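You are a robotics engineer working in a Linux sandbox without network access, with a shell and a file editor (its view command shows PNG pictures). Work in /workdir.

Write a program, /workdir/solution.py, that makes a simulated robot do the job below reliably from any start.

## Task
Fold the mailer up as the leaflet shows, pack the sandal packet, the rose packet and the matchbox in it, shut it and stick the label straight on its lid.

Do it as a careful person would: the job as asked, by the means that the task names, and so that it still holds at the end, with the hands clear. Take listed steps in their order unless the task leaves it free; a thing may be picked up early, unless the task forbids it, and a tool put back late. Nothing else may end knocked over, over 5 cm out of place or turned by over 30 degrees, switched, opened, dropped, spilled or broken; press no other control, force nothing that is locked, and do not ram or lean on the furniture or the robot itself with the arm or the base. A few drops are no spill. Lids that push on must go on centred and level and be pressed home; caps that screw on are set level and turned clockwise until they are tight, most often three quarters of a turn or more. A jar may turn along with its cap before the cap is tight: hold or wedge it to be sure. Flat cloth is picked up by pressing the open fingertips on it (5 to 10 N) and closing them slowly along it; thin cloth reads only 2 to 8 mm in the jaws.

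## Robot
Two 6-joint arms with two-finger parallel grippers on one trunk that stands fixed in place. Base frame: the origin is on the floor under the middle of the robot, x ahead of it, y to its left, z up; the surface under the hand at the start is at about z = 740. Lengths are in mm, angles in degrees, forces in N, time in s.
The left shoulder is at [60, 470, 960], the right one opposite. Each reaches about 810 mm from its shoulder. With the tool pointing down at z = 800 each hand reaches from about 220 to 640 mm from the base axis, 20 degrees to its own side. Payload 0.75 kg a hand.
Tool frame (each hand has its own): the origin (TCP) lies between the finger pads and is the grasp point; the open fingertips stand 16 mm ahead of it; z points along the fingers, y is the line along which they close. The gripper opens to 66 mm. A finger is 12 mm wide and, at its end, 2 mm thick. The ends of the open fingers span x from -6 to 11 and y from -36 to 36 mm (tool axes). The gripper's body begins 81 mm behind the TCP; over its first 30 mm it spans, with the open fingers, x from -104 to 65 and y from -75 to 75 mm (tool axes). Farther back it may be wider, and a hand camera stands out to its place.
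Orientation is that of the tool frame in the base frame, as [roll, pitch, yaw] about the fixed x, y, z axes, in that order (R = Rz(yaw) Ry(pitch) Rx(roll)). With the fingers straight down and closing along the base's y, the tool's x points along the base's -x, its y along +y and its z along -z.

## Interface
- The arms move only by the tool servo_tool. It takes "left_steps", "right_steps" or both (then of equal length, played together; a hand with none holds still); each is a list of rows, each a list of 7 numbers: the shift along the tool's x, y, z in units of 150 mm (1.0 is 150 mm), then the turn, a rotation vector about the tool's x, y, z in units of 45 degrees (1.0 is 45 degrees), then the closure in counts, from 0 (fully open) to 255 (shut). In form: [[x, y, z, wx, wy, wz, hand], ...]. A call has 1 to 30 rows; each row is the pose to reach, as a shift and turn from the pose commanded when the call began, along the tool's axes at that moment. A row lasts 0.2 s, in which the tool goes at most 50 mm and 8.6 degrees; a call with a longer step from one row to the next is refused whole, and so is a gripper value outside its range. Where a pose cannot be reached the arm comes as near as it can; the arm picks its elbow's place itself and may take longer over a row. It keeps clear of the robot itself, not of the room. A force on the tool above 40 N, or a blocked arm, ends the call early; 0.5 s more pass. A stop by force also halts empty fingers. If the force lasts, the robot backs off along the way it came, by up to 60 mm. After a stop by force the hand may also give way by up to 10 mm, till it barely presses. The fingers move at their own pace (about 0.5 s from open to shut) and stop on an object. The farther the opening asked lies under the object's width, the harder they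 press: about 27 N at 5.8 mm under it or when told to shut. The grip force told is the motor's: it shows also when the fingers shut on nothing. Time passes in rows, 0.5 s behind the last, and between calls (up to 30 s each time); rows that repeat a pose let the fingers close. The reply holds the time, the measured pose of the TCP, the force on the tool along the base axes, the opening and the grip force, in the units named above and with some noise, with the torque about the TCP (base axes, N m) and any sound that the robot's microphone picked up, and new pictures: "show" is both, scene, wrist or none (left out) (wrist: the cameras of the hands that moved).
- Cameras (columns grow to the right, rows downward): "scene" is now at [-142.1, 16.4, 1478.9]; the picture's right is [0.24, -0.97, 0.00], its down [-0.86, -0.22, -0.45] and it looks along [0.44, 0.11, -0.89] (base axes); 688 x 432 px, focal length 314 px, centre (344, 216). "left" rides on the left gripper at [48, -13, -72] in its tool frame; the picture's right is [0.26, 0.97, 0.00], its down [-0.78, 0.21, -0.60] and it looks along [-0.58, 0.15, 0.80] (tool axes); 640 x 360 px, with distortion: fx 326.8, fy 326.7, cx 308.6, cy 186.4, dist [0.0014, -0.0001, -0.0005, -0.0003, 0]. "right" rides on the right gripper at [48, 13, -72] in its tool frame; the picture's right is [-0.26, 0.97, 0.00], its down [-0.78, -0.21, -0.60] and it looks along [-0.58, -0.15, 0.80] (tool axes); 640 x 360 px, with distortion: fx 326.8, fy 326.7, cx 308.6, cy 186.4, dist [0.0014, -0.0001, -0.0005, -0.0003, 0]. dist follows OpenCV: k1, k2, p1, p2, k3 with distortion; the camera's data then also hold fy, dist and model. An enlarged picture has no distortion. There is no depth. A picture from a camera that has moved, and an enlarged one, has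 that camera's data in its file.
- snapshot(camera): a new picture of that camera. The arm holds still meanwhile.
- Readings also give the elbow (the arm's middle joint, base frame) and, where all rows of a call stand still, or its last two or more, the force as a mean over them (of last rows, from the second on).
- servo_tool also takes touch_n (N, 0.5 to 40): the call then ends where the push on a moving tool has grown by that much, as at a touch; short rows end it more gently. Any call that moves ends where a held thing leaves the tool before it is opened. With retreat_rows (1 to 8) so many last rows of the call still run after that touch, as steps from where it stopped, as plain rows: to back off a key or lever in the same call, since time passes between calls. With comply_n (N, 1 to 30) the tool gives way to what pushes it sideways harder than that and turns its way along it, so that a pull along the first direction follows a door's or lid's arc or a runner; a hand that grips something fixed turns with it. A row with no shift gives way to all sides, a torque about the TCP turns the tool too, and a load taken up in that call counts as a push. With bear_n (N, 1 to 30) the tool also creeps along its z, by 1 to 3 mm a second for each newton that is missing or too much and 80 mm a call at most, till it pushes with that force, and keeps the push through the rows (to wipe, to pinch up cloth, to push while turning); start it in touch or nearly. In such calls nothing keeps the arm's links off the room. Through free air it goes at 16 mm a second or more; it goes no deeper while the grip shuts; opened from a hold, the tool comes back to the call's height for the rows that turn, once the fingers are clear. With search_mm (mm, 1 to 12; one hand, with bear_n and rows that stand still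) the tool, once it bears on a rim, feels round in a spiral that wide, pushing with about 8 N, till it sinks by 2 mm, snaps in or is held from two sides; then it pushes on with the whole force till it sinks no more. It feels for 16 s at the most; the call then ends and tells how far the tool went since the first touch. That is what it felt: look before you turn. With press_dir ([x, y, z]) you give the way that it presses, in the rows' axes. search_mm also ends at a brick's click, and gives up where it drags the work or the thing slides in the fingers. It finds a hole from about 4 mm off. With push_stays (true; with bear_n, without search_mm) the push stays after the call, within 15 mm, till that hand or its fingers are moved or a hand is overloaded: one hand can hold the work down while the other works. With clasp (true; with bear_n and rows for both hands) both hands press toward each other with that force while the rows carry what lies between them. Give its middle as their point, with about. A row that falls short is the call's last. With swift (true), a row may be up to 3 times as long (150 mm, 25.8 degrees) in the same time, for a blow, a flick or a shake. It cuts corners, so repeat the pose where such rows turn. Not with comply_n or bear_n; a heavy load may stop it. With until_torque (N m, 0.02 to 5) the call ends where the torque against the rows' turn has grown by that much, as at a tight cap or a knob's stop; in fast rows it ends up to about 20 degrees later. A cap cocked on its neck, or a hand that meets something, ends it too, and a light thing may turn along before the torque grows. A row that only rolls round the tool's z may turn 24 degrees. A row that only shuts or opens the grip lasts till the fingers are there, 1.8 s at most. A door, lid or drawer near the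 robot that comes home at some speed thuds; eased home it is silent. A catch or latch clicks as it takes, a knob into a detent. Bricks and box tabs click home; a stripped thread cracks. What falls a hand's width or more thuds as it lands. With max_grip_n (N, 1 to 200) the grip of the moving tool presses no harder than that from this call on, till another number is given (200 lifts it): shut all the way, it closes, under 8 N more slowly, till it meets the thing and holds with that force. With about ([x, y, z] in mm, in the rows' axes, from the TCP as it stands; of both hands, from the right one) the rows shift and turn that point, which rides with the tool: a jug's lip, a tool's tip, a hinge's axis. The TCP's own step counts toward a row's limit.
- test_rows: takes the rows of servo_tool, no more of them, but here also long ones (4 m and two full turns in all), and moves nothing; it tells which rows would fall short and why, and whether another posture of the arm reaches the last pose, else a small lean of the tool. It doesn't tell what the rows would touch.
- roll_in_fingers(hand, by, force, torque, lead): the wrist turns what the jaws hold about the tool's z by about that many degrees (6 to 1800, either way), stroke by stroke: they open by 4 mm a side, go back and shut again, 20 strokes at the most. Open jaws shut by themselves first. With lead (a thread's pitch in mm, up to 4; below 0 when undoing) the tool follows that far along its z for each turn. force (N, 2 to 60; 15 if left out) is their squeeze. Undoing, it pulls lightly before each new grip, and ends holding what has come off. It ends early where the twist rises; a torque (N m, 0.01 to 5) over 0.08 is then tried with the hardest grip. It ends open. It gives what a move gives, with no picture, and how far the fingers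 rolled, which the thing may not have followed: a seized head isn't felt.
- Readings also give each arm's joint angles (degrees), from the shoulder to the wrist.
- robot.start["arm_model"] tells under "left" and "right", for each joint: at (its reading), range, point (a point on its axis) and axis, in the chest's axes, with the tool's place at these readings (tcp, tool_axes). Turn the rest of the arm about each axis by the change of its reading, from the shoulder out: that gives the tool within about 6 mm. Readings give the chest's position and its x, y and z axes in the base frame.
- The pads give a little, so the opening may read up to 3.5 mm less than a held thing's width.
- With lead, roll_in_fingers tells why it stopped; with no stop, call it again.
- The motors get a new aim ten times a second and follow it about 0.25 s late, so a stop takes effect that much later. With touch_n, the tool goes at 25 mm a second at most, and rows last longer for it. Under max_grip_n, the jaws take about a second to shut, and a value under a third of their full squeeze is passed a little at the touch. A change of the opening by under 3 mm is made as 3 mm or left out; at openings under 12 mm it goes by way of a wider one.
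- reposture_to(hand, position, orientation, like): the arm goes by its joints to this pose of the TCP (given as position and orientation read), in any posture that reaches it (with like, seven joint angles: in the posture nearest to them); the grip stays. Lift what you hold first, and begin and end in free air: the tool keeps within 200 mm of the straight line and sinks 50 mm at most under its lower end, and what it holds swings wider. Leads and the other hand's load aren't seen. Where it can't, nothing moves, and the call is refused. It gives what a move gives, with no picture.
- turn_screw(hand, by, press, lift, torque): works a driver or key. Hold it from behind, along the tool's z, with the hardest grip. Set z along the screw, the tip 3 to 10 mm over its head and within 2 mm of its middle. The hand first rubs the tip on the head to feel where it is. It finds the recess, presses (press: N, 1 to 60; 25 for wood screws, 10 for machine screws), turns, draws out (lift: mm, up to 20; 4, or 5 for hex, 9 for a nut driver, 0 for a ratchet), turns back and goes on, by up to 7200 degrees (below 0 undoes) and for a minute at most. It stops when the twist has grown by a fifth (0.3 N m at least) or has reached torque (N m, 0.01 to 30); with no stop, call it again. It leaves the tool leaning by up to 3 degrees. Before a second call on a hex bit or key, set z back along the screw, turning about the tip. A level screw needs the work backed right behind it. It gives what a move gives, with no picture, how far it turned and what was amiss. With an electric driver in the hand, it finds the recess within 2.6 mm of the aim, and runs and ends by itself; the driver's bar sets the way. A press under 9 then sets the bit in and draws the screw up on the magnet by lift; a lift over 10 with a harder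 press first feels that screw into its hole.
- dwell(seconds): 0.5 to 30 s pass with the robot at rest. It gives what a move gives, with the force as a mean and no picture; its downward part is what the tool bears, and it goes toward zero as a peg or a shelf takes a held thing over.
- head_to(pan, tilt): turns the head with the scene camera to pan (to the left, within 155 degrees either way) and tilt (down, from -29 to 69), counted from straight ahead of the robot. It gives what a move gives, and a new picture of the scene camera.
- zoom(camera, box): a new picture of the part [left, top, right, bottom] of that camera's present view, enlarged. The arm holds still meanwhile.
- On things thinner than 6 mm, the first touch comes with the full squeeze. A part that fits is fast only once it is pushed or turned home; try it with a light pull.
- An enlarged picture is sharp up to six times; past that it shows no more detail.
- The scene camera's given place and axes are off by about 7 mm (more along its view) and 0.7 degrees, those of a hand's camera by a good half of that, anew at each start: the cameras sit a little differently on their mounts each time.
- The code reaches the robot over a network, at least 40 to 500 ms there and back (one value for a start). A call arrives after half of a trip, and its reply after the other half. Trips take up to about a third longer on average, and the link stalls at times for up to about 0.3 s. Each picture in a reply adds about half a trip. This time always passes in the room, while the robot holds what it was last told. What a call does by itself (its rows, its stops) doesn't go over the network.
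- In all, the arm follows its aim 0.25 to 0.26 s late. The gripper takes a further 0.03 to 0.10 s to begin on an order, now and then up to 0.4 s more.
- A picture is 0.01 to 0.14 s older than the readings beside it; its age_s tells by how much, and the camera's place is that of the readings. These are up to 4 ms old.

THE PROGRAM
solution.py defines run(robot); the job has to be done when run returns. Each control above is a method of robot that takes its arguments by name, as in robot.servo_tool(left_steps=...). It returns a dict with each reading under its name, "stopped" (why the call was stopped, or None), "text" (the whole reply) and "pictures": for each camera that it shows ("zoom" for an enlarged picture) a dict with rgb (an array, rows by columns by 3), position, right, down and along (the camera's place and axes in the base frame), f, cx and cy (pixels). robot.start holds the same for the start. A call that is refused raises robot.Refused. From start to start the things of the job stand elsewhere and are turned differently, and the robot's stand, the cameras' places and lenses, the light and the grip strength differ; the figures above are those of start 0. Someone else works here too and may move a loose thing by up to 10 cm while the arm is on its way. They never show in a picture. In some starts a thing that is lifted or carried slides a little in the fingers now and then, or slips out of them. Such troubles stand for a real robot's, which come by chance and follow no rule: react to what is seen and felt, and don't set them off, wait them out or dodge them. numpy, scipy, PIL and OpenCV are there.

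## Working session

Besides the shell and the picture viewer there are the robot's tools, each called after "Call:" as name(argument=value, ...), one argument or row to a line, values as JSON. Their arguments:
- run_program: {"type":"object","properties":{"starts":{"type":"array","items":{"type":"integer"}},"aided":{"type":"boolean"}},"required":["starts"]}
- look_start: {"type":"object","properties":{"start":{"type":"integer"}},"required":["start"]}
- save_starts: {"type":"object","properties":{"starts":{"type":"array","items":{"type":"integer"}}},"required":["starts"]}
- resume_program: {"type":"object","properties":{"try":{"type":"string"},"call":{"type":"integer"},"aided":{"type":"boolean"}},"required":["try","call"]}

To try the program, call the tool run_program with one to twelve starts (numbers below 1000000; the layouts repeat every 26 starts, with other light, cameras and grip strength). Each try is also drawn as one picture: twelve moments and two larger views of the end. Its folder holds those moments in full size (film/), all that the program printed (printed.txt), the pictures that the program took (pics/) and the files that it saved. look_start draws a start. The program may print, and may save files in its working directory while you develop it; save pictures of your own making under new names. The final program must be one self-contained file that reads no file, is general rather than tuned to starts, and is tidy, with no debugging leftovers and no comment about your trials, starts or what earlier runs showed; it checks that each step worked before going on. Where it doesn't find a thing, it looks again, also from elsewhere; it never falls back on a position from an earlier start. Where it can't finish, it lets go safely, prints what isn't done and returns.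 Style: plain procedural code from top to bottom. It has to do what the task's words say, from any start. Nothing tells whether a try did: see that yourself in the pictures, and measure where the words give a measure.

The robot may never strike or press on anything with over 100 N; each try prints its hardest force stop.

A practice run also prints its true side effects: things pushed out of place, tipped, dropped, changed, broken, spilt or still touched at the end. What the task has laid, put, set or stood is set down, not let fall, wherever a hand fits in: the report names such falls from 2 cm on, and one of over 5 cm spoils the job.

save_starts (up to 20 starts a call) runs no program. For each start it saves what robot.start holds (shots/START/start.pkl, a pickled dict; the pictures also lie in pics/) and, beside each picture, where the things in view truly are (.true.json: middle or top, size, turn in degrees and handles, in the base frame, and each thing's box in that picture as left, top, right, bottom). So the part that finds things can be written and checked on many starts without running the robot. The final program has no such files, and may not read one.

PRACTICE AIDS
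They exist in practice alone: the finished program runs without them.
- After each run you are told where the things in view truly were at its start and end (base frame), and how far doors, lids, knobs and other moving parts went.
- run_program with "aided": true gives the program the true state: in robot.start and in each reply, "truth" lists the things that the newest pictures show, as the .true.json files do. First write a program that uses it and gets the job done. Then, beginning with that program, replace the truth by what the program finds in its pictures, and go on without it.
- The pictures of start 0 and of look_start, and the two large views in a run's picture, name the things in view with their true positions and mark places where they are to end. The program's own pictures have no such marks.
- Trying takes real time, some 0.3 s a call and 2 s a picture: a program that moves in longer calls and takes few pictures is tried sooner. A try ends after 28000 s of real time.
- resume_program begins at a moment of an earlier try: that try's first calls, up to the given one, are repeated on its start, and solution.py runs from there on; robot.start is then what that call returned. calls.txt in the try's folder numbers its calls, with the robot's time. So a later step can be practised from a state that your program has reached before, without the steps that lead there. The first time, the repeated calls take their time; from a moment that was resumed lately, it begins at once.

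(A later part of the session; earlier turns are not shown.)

View /tmp/t.png

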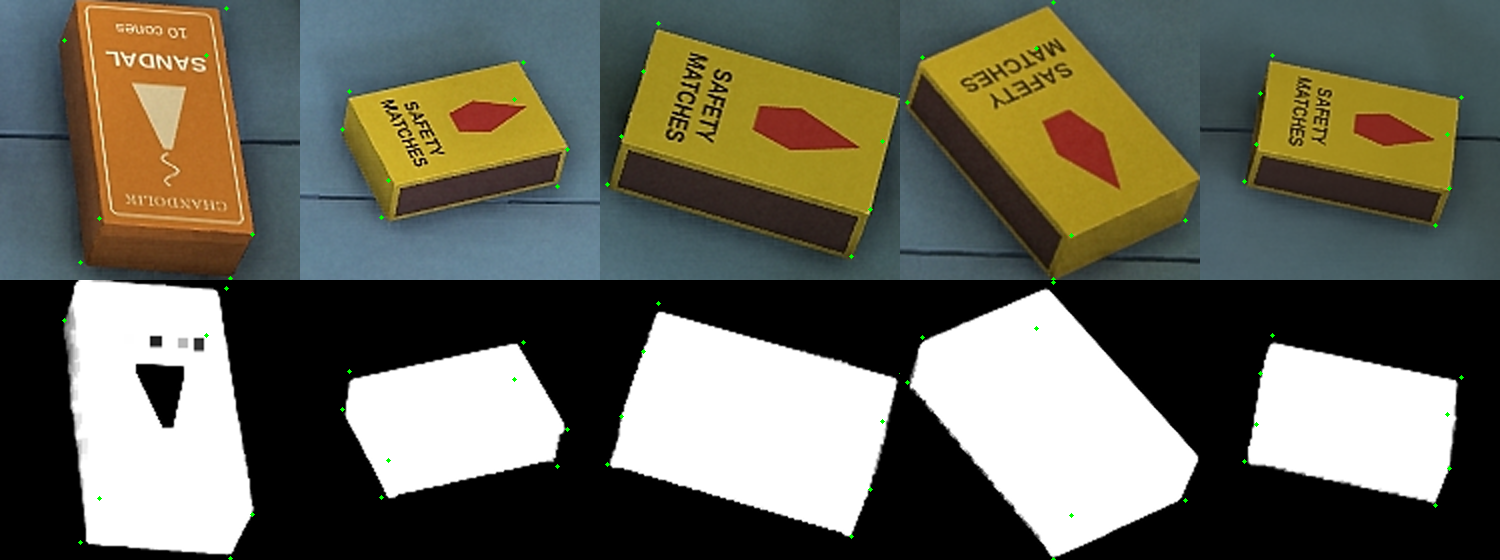

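```bash
cd /workdir && ls -la src dev && wc -l src/*.py && cat src/24_things.py
```

```text
dev:
total 368
drwxr-xr-x 3 agent agent  4096 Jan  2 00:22 .
drwxr-xr-x 9 agent agent  4096 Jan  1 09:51 ..
drwxr-xr-x 8 agent agent  4096 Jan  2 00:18 bak
-rw-r--r-- 1 agent agent   469 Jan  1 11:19 build.py
-rw-r--r-- 1 agent agent  4186 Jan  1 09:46 cal0.py
-rw-r--r-- 1 agent agent  2924 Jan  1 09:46 cal1.py
-rw-r--r-- 1 agent agent   910 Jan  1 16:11 calls.py
-rw-r--r-- 1 agent agent  2855 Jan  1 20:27 common.py
-rw-r--r-- 1 agent agent   475 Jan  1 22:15 d1.py
-rw-r--r-- 1 agent agent  1709 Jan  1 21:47 d2.py
-rw-r--r-- 1 agent agent  3391 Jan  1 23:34 dry.py
-rw-r--r-- 1 agent agent    23 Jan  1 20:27 e0.py
-rw-r--r-- 1 agent agent   978 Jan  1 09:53 e1.py
-rw-r--r-- 1 agent agent   485 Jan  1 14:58 e10.py
-rw-r--r-- 1 agent agent   447 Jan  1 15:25 e11.py
-rw-r--r-- 1 agent agent  1112 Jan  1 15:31 e12.py
-rw-r--r-- 1 agent agent  2048 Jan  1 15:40 e13.py
-rw-r--r-- 1 agent agent   509 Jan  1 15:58 e14.py
-rw-r--r-- 1 agent agent   802 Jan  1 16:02 e15.py
-rw-r--r-- 1 agent agent   494 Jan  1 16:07 e16.py
-rw-r--r-- 1 agent agent   974 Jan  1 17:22 e17.py
-rw-r--r-- 1 agent agent   641 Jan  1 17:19 e18.py
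-rw-r--r-- 1 agent agent   589 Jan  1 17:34 e19.py
-rw-r--r-- 1 agent agent  2165 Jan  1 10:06 e2.py
-rw-r--r-- 1 agent agent   722 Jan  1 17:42 e20.py
-rw-r--r-- 1 agent agent   771 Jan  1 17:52 e21.py
-rw-r--r-- 1 agent agent   333 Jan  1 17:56 e22.py
-rw-r--r-- 1 agent agent   363 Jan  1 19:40 e23.py
-rw-r--r-- 1 agent agent   256 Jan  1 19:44 e24.py
-rw-r--r-- 1 agent agent   770 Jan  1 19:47 e25.py
-rw-r--r-- 1 agent agent   720 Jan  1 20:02 e26.py
-rw-r--r-- 1 agent agent   198 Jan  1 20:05 e27.py
-rw-r--r-- 1 agent agent   171 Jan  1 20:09 e28.py
-rw-r--r-- 1 agent agent   749 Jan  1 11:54 e3.py
-rw-r--r-- 1 agent agent   237 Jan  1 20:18 e30.py
-rw-r--r-- 1 agent agent   373 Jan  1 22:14 e31.py
-rw-r--r-- 1 agent agent   248 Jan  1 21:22 e32.py
-rw-r--r-- 1 agent agent   865 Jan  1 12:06 e4.py
-rw-r--r-- 1 agent agent  1929 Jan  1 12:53 e5.py
-rw-r--r-- 1 agent agent  2313 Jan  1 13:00 e6.py
-rw-r--r-- 1 agent agent  2704 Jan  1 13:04 e7.py
-rw-r--r-- 1 agent agent  1194 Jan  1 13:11 e8.py
-rw-r--r-- 1 agent agent   308 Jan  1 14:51 e9.py
-rw-r--r-- 1 agent agent   574 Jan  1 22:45 ed.py
-rw-r--r-- 1 agent agent  2507 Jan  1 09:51 fingfit.py
-rw-r--r-- 1 agent agent   829 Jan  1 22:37 gd.py
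-rw-r--r-- 1 agent agent  1046 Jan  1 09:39 geom.py
-rw-r--r-- 1 agent agent   952 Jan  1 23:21 gm.py
-rw-r--r-- 1 agent agent  3298 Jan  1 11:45 harness.py
-rw-r--r-- 1 agent agent   910 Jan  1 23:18 hp.py
-rw-r--r-- 1 agent agent   549 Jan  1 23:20 lag.py
-rwxr-xr-x 1 agent agent   322 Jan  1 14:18 last.sh
-rw-r--r-- 1 agent agent 85874 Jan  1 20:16 layouts.pkl
-rw-r--r-- 1 agent agent  1359 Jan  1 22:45 load.py
-rw-r--r-- 1 agent agent   736 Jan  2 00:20 mb.py
-rw-r--r-- 1 agent agent   536 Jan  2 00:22 mb2.py
-rw-r--r-- 1 agent agent   808 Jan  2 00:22 mb3.py
-rw-r--r-- 1 agent agent   413 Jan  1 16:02 mk.py
-rw-r--r-- 1 agent agent   792 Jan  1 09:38 mont.py
-rw-r--r-- 1 agent agent  6716 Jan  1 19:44 old_shut_guide.txt
-rw-r--r-- 1 agent agent  5448 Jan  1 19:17 old_shut_p3.txt
-rw-r--r-- 1 agent agent  2023 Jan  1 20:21 plan_view.py
-rw-r--r-- 1 agent agent   665 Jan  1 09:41 rect.py
-rw-r--r-- 1 agent agent  1034 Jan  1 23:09 rolls.py
-rw-r--r-- 1 agent agent   903 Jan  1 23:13 seat.py
-rw-r--r-- 1 agent agent  1059 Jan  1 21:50 sum.py
-rw-r--r-- 1 agent agent   616 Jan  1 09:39 tile.py
-rw-r--r-- 1 agent agent   822 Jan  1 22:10 tr.py
-rw-r--r-- 1 agent agent   515 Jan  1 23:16 zp.py

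src:
total 136
drwxr-xr-x 2 agent agent  4096 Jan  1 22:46 .
drwxr-xr-x 9 agent agent  4096 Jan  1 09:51 ..
-rw-r--r-- 1 agent agent 11492 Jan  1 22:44 10_base.py
-rw-r--r-- 1 agent agent  2845 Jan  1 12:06 15_box.py
-rw-r--r-- 1 agent agent 12599 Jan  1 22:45 20_see.py
-rw-r--r-- 1 agent agent  8446 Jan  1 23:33 22_track.py
-rw-r--r-- 1 agent agent  4669 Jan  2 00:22 24_things.py
-rw-r--r-- 1 agent agent  1446 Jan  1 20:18 25_hand.py
-rw-r--r-- 1 agent agent  9437 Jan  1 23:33 26_room.py
-rw-r--r-- 1 agent agent 17546 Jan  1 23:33 30_fold.py
-rw-r--r-- 1 agent agent  4654 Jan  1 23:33 40_pack.py
-rw-r--r-- 1 agent agent  9535 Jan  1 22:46 45_room.py
-rw-r--r-- 1 agent agent  6529 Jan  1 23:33 50_shut.py
-rw-r--r-- 1 agent agent  4397 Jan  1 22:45 60_label.py
-rw-r--r-- 1 agent agent  3537 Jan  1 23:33 70_job.py
  291 src/10_base.py
   58 src/15_box.py
  250 src/20_see.py
  150 src/22_track.py
   77 src/24_things.py
   46 src/25_hand.py
  182 src/26_room.py
  386 src/30_fold.py
  104 src/40_pack.py
  178 src/45_room.py
  144 src/50_shut.py
   97 src/60_label.py
  113 src/70_job.py
 2076 total


# ---------------------------------------------------------------- the goods and the label in a picture

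GOODS = {"sandal packet": (38, 70, 22), "rose packet": (38, 70, 22), "matchbox": (37, 56, 17)}
SIZES = {**GOODS, "label": (60, 80, 0)}
HUES = {"sandal packet": [(27, 10, 0.55, 9)], "rose packet": [(-12, 22, 0.25, 9)],
        "matchbox": [(48, 10, 0.58, 9), (4, 12, 0.6, 9), (12, 20, 0.17, 0.68)]}
FEEDER_TOP = 75.0


def likeness(rgb, name):
    """How much each pixel looks like that thing, from 0 to 1. HUES has its colours: hue, leeway, least saturation,
    and greatest brightness as a multiple of the picture's."""
    hue, saturation, value = cv2.cvtColor(cv2.GaussianBlur(rgb.astype(np.float32), (0, 0), 0.6), cv2.COLOR_RGB2HSV).transpose(2, 0, 1)
    bright = value / np.median(value)
    if name == "label":
        return np.clip((bright - 1.1) * 2.5, 0, 1) * np.clip((0.36 - saturation) * 12, 0, 1)
    like = np.max([np.clip([(width - abs(wrap(hue - middle))) / 4 + 0.5, (saturation - least) * 10 + 0.5, (most - bright) * 8 + 0.5], 0, 1).prod(0)
                   for middle, width, least, most in HUES[name]], 0) * np.clip(value / 8 - 1, 0, 1)
    return cv2.morphologyEx(like, cv2.MORPH_CLOSE, np.ones((5, 5)))


def block_corners(pose, size, base):
    return place(pose, [(x * size[0] / 2, y * size[1] / 2, base + z * size[2]) for x in (-1, 1) for y in (-1, 1) for z in (0, 1)])


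def block_guesses(cam, image, size, base):
    """The few poses on the table where the image is high within the block and low around it."""
    pitch, x0, y0, half = 3.0, 170, -560, 26
    plan = from_above(dict(cam, rgb=image), (x0, 790), (y0, 560), pitch, TABLE + base + size[2] / 2)
    grid = np.stack(np.meshgrid(*[np.arange(-half, half + 1) * pitch] * 2), -1)
    scores = []
    for yaw in range(0, 180, 10):
        outside = (abs(grid @ rz(yaw)[:2, :2]) - vec(*size[:2]) / 2).max(2)
        inner, band = outside < 0, abs(outside - 8 - size[2] / 2) < 5
        scores.append(cv2.filter2D(plan, -1, (inner / inner.sum() - band / band.sum()).astype(np.float32)))
    scores, guesses = np.array(scores), []
    while len(guesses) < 4 and scores.max() > 0.25:
        k, v, u = np.unravel_index(scores.argmax(), scores.shape)
        guesses.append(vec(x0 + u * pitch, y0 + v * pitch, 10 * k))
        scores[:, max(0, v - 12):v + 13, max(0, u - 12):u + 13] = 0
    return guesses


def fit_block(cam, image, pose, size, base):
    """The pose at which a block's outline lies on the image's edges, and the share of the outline that does."""
    scale = cam["f"] / np.linalg.norm(place(pose, (0, 0, base)) - cam["p"])
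    for reach in np.array([12, 7, 4, 2.5]) * scale + 1:
        hull = cv2.convexHull(project(cam, block_corners(pose, size, base)).astype(np.float32), returnPoints=False)[:, 0]
        corners = block_corners(np.zeros(3), size, base)[hull] - UP * TABLE
        sides = [(a + (b - a) * t, b - a) for a, b in zip(corners, np.roll(corners, -1, 0))
                 for t in np.linspace(0.1, 0.9, int(np.linalg.norm(b - a) / 3))]
        local, along = np.array(sides).transpose(1, 0, 2)
        uv = project(cam, place(pose, local))
        seen = in_view(cam, uv)
        normals = (project(cam, place(pose, local + along * 0.01)) - uv)[:, ::-1] * (1, -1)
        normals *= (np.sign((normals * (uv - uv.mean(0))).sum(1)) / np.linalg.norm(normals, axis=1))[:, None]
        offsets, gap = np.arange(-reach, reach + 0.01, 0.5), max(1.2, scale)
        inner, outer, beyond = (sample(image, uv[:, None] + (offsets + d)[None, :, None] * normals[:, None]) for d in (-gap, gap, 4 * gap))
        shift, strength = strongest(np.nan_to_num(inner - np.maximum(outer, beyond)), offsets)
        found, ok = uv + shift[:, None] * normals, (strength > 0.3) & seen
        if ok.sum() < 15:
            return pose, 0.0
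        fit = least_squares(lambda x: ((project(cam, place(x, local[ok])) - found[ok]) * normals[ok]).sum(1), pose,
                            loss="cauchy", f_scale=reach / 4)
        pose = fit.x
    return pose, (abs(fit.fun) < 0.4 + 1.1 * scale).sum() / max(seen.sum(), len(seen) / 2)


def find_thing(cam, name, base, near=None, least=0.55):
    """The pose of a good or the label that lies at that height, near a pose or anywhere in the picture; or None."""
    image, size = likeness(cam["rgb"], name), SIZES[name]
    fits = [fit_block(cam, image, guess, size, base) for guess in (block_guesses(cam, image, size, base) if near is None else [near])]
    pose, share = max(fits, key=lambda fit: fit[1], default=(None, 0))
    S["share"] = sorted(round(float(f[1]), 2) for f in fits)
    return pose if share > least else None
```

```bash
cd /workdir && cat src/10_base.py src/40_pack.py
```

```text
import itertools
import re

import cv2
import numpy as np
from scipy.ndimage import map_coordinates
from scipy.optimize import least_squares
from scipy.spatial import cKDTree
from scipy.spatial.transform import Rotation

HANDS = ("left", "right")
SIDE = {"left": 1, "right": -1}
TABLE = 740.0
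CARD = 1.5
UP = np.array([0.0, 0.0, 1.0])
OPEN, SHUT = 0, 255
TIP = np.array([2.5, 0.0, 16.0])
UPPER_ARM, UPPER_ARM_LEAN, FOREARM, HAND = 305.9, 11.31, 300.0, 199.7
JOINT_LOW = np.array([-172, -100, 6, -170, -100, -171])
JOINT_HIGH = np.array([172, 68, 174, 170, 122, 171])
TOOL_IN_ARM = np.array([[0.0, 0, 1], [0, 1, 0], [-1, 0, 0]])

STIFFNESS = np.array([1.2, 4.6, 4.0, 1.2, 2.0, 0.15])
LAG_MIDDLE = np.array([0.0, -0.45, 0.25, 0.0, -0.3, 0.0])
LAG_SWING = np.array([0.17, 0.68, 0.45, 0.25, 0.25, 0.3])

S = {}


class Failed(Exception):
    """A step of the job could not be done."""


# ---------------------------------------------------------------- geometry

def vec(*a):
    return np.array(a, float)


def unit(v):
    return np.asarray(v, float) / np.linalg.norm(v)


def sin(a):
    return np.sin(np.radians(a))


def cos(a):
    return np.cos(np.radians(a))


def tan(a):
    return np.tan(np.radians(a))


def atan2(y, x):
    return np.degrees(np.arctan2(y, x))


def wrap(a, period=360):
    return (a + period / 2) % period - period / 2


def rx(a):
    return np.array([[1, 0, 0], [0, cos(a), -sin(a)], [0, sin(a), cos(a)]])


def ry(a):
    return np.array([[cos(a), 0, sin(a)], [0, 1, 0], [-sin(a), 0, cos(a)]])


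def rz(a):
    return np.array([[cos(a), -sin(a), 0], [sin(a), cos(a), 0], [0, 0, 1]])


def turn(w):
    return cv2.Rodrigues(np.radians(np.asarray(w, float)))[0]


def turn_of(R):
    return Rotation.from_matrix(R).as_rotvec(degrees=True)


def tool_axes(along, closing):
    """Tool orientation with the fingers along one direction, closing as near as can be along another."""
    z = unit(along)
    y = unit(closing - z * np.dot(closing, z))
    return np.column_stack([np.cross(y, z), y, z])


# ---------------------------------------------------------------- arm kinematics

def shoulder(hand):
    return vec(60, 470 * SIDE[hand], 960)


def forward(hand, q):
    """TCP pose for the joints: waist, shoulder, elbow, forearm roll, wrist pitch, wrist roll."""
    waist = rz(q[0])
    fore = waist @ ry(q[1] + q[2] - 90)
    R = fore @ rx(q[3]) @ ry(q[4]) @ rx(q[5]) @ TOOL_IN_ARM
    elbow = shoulder(hand) + waist @ ry(q[1] + UPPER_ARM_LEAN) @ UP * UPPER_ARM
    return elbow + fore[:, 0] * FOREARM + R[:, 2] * HAND, R


def inverse(hand, p, R):
    """Joints for a TCP pose, with the elbow up and the wrist bent down."""
    w = p - R[:, 2] * HAND - shoulder(hand)
    d = np.linalg.norm(w)
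    at_shoulder = np.degrees(np.arccos(np.clip((UPPER_ARM**2 + d * d - FOREARM**2) / (2 * UPPER_ARM * d), -1, 1)))
    at_elbow = np.degrees(np.arccos(np.clip((UPPER_ARM**2 + FOREARM**2 - d * d) / (2 * UPPER_ARM * FOREARM), -1, 1)))
    q0 = atan2(w[1], w[0])
    q1 = atan2(np.hypot(w[0], w[1]), w[2]) - at_shoulder - UPPER_ARM_LEAN
    q2 = 180 - at_elbow + UPPER_ARM_LEAN
    M = (rz(q0) @ ry(q1 + q2 - 90)).T @ R @ TOOL_IN_ARM.T
    return vec(q0, q1, q2, atan2(M[1, 0], -M[2, 0]), atan2(np.hypot(M[1, 0], M[2, 0]), M[0, 0]), atan2(M[0, 1], M[0, 2]))


def read_pose(reply, hand):
    angles = reply[hand + "_orientation"]
    return vec(*reply[hand + "_position"]), Rotation.from_euler("xyz", angles, degrees=True).as_matrix()


def read_joints(reply, hand):
    return inverse(hand, *read_pose(reply, hand))


def pose_of(hand):
    """Where the TCP truly is."""
    return forward(hand, read_joints(S["reply"], hand) + S["offset"][hand])


def aim_of(hand):
    """Where the TCP is truly told to be."""
    return forward(hand, S["aim"][hand] + S["offset"][hand])


def joints_for(hand, p, R):
    return inverse(hand, p, R) - S["offset"][hand]


def reachable(hand, p, R):
    q = joints_for(hand, p, R)
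    bulk = p + np.array([(-82, 0, -100), (0, 55, -95), (0, -55, -95), (50, 0, -78)]) @ R.T
    off_plate = np.hypot(np.maximum(bulk[:, 0] - 190, 0), np.maximum(bulk[:, 2] - 830, 0)).min() > 36
    return bool(np.all(q > JOINT_LOW + 3) and np.all(q < JOINT_HIGH - 3) and q[2] > 22 and q[4] > 8 and off_plate)


# ---------------------------------------------------------------- moving

def begin(robot):
    S.update(robot=robot, reply=robot.start, offset={h: np.zeros(6) for h in HANDS}, grip={h: OPEN for h in HANDS},
             command={}, aim={}, push={}, heading={}, trim={}, mount={}, box=vec(360, 0, -90), angles=dict.fromkeys(PANELS, 0.0),
             goods={}, clutter=np.zeros((0, 3)), carrying=None, clicks=0, locked=[], packed=[], stuck=None)
    for hand in HANDS:
        take_reading_as_aim(hand)


def take_reading_as_aim(hand):
    S["command"][hand] = S["aim"][hand] = read_joints(S["reply"], hand)
    S["push"][hand], S["heading"][hand], S["trim"][hand] = np.zeros(3), np.zeros(6), np.zeros(6)


def trim(hand, joints=6):
    """Till the next swing, tell the first so many joints further by as much as they now fall short of their aim."""
    S["trim"][hand][:joints] += np.clip(S["aim"][hand] - read_joints(S["reply"], hand), -1.5, 1.5)[:joints]


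def wind_up(hand, q, push):
    """How far the soft joints must be told past their place for the fingertips to push with that force."""
    if not push.any():
        return np.zeros(6)
    tips = [p + R @ TIP for p, R in (forward(hand, q + d) for d in np.vstack([np.zeros(6), np.eye(6) * 0.01]))]
    return (np.array(tips[1:]) - tips[0]) @ push / (1000 * np.radians(0.01)) / STIFFNESS


def led(hand, path):
    """Commands for rows: each joint is told ahead of its aim by what load, friction and weight hold it back."""
    before, heading, out = S["aim"][hand] + wind_up(hand, S["aim"][hand], S["push"][hand]), S["heading"][hand], []
    for q, grip, push in path:
        loaded = q + wind_up(hand, q, push)
        heading = np.clip(heading + (loaded - before) / 0.12, -1, 1)
        command = loaded + LAG_MIDDLE + LAG_SWING * heading + S["trim"][hand]
        out.append(dict(command=command, grip=grip, aim=q, push=push, heading=heading))
        before = loaded
    return out


def paced(rows):
    """The hands' rows at equal length, with rows put in wherever a step is longer than the robot takes."""
    out, before = {hand: [] for hand in rows}, {hand: S["command"][hand] for hand in rows}
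    for k in range(max(len(path) for path in rows.values())):
        now = {hand: path[min(k, len(path) - 1)] for hand, path in rows.items()}
        ends = [(forward(hand, before[hand]), forward(hand, now[hand]["command"])) for hand in rows]
        parts = 1 + int(max(max(np.linalg.norm(b[0] - a[0]) / 46, np.linalg.norm(turn_of(a[1].T @ b[1])) / 8) for a, b in ends))
        for hand, row in now.items():
            out[hand] += [dict(row, command=q) for q in np.linspace(before[hand], row["command"], parts + 1)[1:]]
            before[hand] = row["command"]
    return out


def play(rows, show="none", **options):
    """Run rows of (joint aims, closure, push) for one hand or both. Returns why the robot stopped, or None.
    Card that leaves the fingers is no reason to stop."""
    rows = paced({hand: led(hand, path) for hand, path in rows.items()})
    while any(rows.values()):
        steps, count = {}, min(30, *map(len, rows.values()))
        for hand, path in rows.items():
            p0, R0 = forward(hand, S["command"][hand])
            steps[hand + "_steps"] = []
            for row in path[:count]:
                p, R = forward(hand, row["command"])
                steps[hand + "_steps"].append([float(x) for x in (*(R0.T @ (p - p0) / 150), *(turn_of(R0.T @ R) / 45), row["grip"])])
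        reply = S["reply"] = S["robot"].servo_tool(show=show if count == len(path) else "none", **steps, **options)
        S["clicks"] += "click" in reply.get("heard", "")
        why = reply["stopped"] or next((v for k, v in reply.items() if "out of reach" in k), None)
        in_row = re.search(r"in row (\d+)", reply["stopped"] or "")
        count = min(count, int(in_row[1])) if in_row else count
        for hand, path in rows.items():
            for name, value in path[count - 1].items():
                S[name][hand] = value
        rows = {hand: path[count:] for hand, path in rows.items()}
        if why:
            for hand in HANDS if reply["stopped"] else rows:
                S["command"][hand] = read_joints(reply, hand)
            for hand in set(HANDS) - set(rows):
                if reply["stopped"] and S["push"][hand].any():
                    play({hand: [(S["aim"][hand], S["grip"][hand], S["push"][hand] * share) for share in (0.5, 1, 1)]})
            if S["carrying"] or "left the tool" not in why:
                for hand in rows:
                    take_reading_as_aim(hand)
                return why
            rows = paced(rows)
    return None


def rows_through(hand, poses, step=20.0, grip=None, rest=0):
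    """Rows that take the TCP along straight lines through true poses: (position, axes) or (position, axes, push)."""
    grip = S["grip"][hand] if grip is None else grip
    (p0, R0), f0 = aim_of(hand), S["push"][hand]
    rows = []
    for p, R, *push in poses:
        w, f = turn_of(R0.T @ R), push[0] if push else np.zeros(3)
        n = int(max(np.linalg.norm(p - p0) / step, np.linalg.norm(w) / min(5.5, step * 0.7),
                    np.linalg.norm(f - f0) / 4, 0.5) + 0.999)
        for t in np.arange(1, n + 1) / n:
            rows.append((joints_for(hand, p0 + (p - p0) * t, R0 @ turn(w * t)), grip, f0 + (f - f0) * t))
        p0, R0, f0 = p, R, f
    return rows + rows[-1:] * rest


def rows_along(hand, path, grip=None, rest=0):
    """Rows that take the arm along a closely sampled path of joints, easing in and out."""
    grip = S["grip"][hand] if grip is None else grip
    poses = [forward(hand, q) for q in path]
    cost = np.cumsum([0] + [max(np.linalg.norm(b[0] - a[0]) / 42, np.linalg.norm(turn_of(a[1].T @ b[1])) / 7.2, 1e-6)
                            for a, b in zip(poses, poses[1:])])
    speeds = np.r_[0.5, np.ones(int(cost[-1])), 0.5, 0.2]
    rows = [(vec(*[np.interp(t, cost, joint) for joint in path.T]), grip, np.zeros(3))
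            for t in np.cumsum(speeds) / speeds.sum() * cost[-1]]
    return rows + rows[-1:] * rest


def rows_swing(hand, p, R, grip=None, rest=0):
    """Rows that take the arm to a true pose straight by its joints."""
    return rows_along(hand, np.linspace(S["aim"][hand], joints_for(hand, p, R), 20), grip, rest)


def parked(hand):
    return vec(290, 410 * SIDE[hand], 1040), tool_axes(-UP, vec(0, 1, 0))


# ---------------------------------------------------------------- cameras

def camera_of(picture):
    axes = np.column_stack([picture["right"], picture["down"], picture["along"]])
    return dict(picture, p=vec(*picture["position"]), R=Rotation.from_matrix(axes).as_matrix())


def project(cam, points):
    d = (points - cam["p"]) @ cam["R"]
    x, y = d[..., 0] / d[..., 2], d[..., 1] / d[..., 2]
    if cam.get("dist") is not None:
        k, r = cam["dist"], x * x + y * y
        s = 1 + k[0] * r + k[1] * r * r
        x, y = (x * s + 2 * k[2] * x * y + k[3] * (r + 2 * x * x), y * s + k[2] * (r + 2 * y * y) + 2 * k[3] * x * y)
    return np.stack([cam["cx"] - 0.5 + cam["f"] * x, cam["cy"] - 0.5 + cam.get("fy", cam["f"]) * y], -1)


def nudged(cam, x):
    return dict(cam, p=cam["p"] + x[:3], R=turn(x[3:]) @ cam["R"])


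# ---------------------------------------------------------------- the goods

BERTHS = {"sandal packet": -44, "rose packet": 44, "matchbox": 0}
GENTLE = 9
ALL_HOLDS = sorted(((flip, lean, sideways) for flip in (0, 1) for lean in range(-40, 41, 5) for sideways in (0, -8, 8, -14, 14)),
                   key=lambda hold: abs(hold[1]) + 3 * abs(hold[2]))
PACKING_HOLDS = [(flip, lean, 0) for lean in (15, 20, 25, 10) for flip in (0, 1)]


def good_grasp(pose, hold, height=0.0):
    """TCP pose that holds a good across its width. hold is (half turns, lean along it, lean across it)."""
    flip, lean, sideways = hold
    R = rz(pose[2] + 180 * flip) @ ry(sideways) @ rx(lean) @ tool_axes(-UP, vec(1, 0, 0))
    return tip_at(place(pose, (0, 0, height + 8 + 10 * abs(sin(sideways)))), R)


def can_hold(name, pose, hold, things):
    return (all(reachable("right", *good_grasp(pose, hold, z)) for z in (0, 60))
            and room_for("right", joints_for("right", *good_grasp(pose, hold)), GOODS[name][0] + 14, things) > 2)


def holds_for(name, pose, holds):
    things = obstacles(name)
    return (hold for hold in holds if can_hold(name, pose, hold, things))


def pick(name, hold):
    """Lift a good, if the hand's camera still shows it in its place. Tells whether it is in the hand."""
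    pose, (width, _, height) = S["goods"][name], GOODS[name]
    swing("right", good_grasp(pose, hold, 60), width + 16, max_grip_n=200)
    move("right", [good_grasp(pose, hold, height + 4)], step=12, rest=2, show="wrist")
    trim("right")
    seen = find_thing(hand_view("right"), name, CARD / 2, pose, 0.45)
    note("  hover", name, S["share"], None if seen is None else seen - pose)
    if seen is not None and np.linalg.norm(seen - pose) < 9:
        move("right", [good_grasp(pose, hold)], step=8, rest=2)
        move("right", [good_grasp(pose, hold)], opening=0, rest=6, max_grip_n=GENTLE)
        note(name, state("right"), S["reply"]["right_grasp_force"])
        if abs(opening_of("right") - width) < 6:
            S["carrying"] = name
        else:
            move("right", [good_grasp(pose, hold)], opening=max(width + 16, opening_of("right") + 8), rest=2)
        move("right", [good_grasp(pose, hold, 6), good_grasp(pose, hold, 30)], step=10)
    return still_holds(name)


def still_holds(name):
    if S["carrying"] and S["reply"]["right_grasp_force"] < 2:
        wait(1.5)
    if abs(opening_of("right") - GOODS[name][0]) > 6:
        S["carrying"] = None
    return S["carrying"] == name


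def set_down(name, pose, hold, floor, slack):
    """Lower the held good till it stands on a floor at that height, open by some slack, and lift the hand."""
    move("right", [good_grasp(pose, hold, floor + 26)], step=10, rest=1)
    trim("right")
    move("right", [good_grasp(pose, hold, floor + 1), (*good_grasp(pose, hold, floor - 0.5), -UP)], step=5, rest=2)
    note(name, state("right"))
    S["carrying"], S["goods"][name] = None, pose
    move("right", [good_grasp(pose, hold, floor)], opening=GOODS[name][0] + slack, rest=2, max_grip_n=200)
    move("right", [good_grasp(pose, hold, z) for z in (20, 64)], step=12)


def find_goods(names):
    park(*HANDS)
    for name in names:
        S["goods"][name] = find_on_table(name, S["goods"].get(name))


def berth(x, y=4):
    return vec(*at(x, y, 0)[:2], S["box"][2])


def is_packed(name):
    """Whether the good's colour shows inside the tray."""
    inside = place(S["box"], [(x, y, GOODS[name][2]) for x in range(-76, 77, 3) for y in range(-46, 47, 3)])
    cam = scene_view(inside)
    area = np.nansum(sample(likeness(cam["rgb"], name), project(cam, inside))) * 9
    note("  packed?", name, area / GOODS[name][0] / GOODS[name][1], goods_in_box())
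    return area > 0.45 * GOODS[name][0] * GOODS[name][1]


def pack(name):
    """Carry a good over the tray's right side into its berth. The hand leans away from the wall beside the berth."""
    find_goods([name])
    hold = next(holds_for(name, S["goods"][name], PACKING_HOLDS), None)
    if hold is None:
        put_aside(name)
    elif pick(name, hold):
        side, level = np.sign(BERTHS[name]), (0, *hold[1:])
        leant, goal = (0, hold[1], -10 * side), berth(BERTHS[name])
        swing("right", good_grasp(berth(150, -10), level, 32))
        if still_holds(name):
            move("right", [good_grasp(berth(135, -10), level, 58), good_grasp(berth(50), level, 58), good_grasp(goal, leant, 58)], step=25)
        if still_holds(name):
            set_down(name, goal, leant, CARD + 1.5 * abs(side), 7 if side else 3.5)
    look()
    if is_packed(name):
        S["packed"].append(name)
        del S["goods"][name]
```

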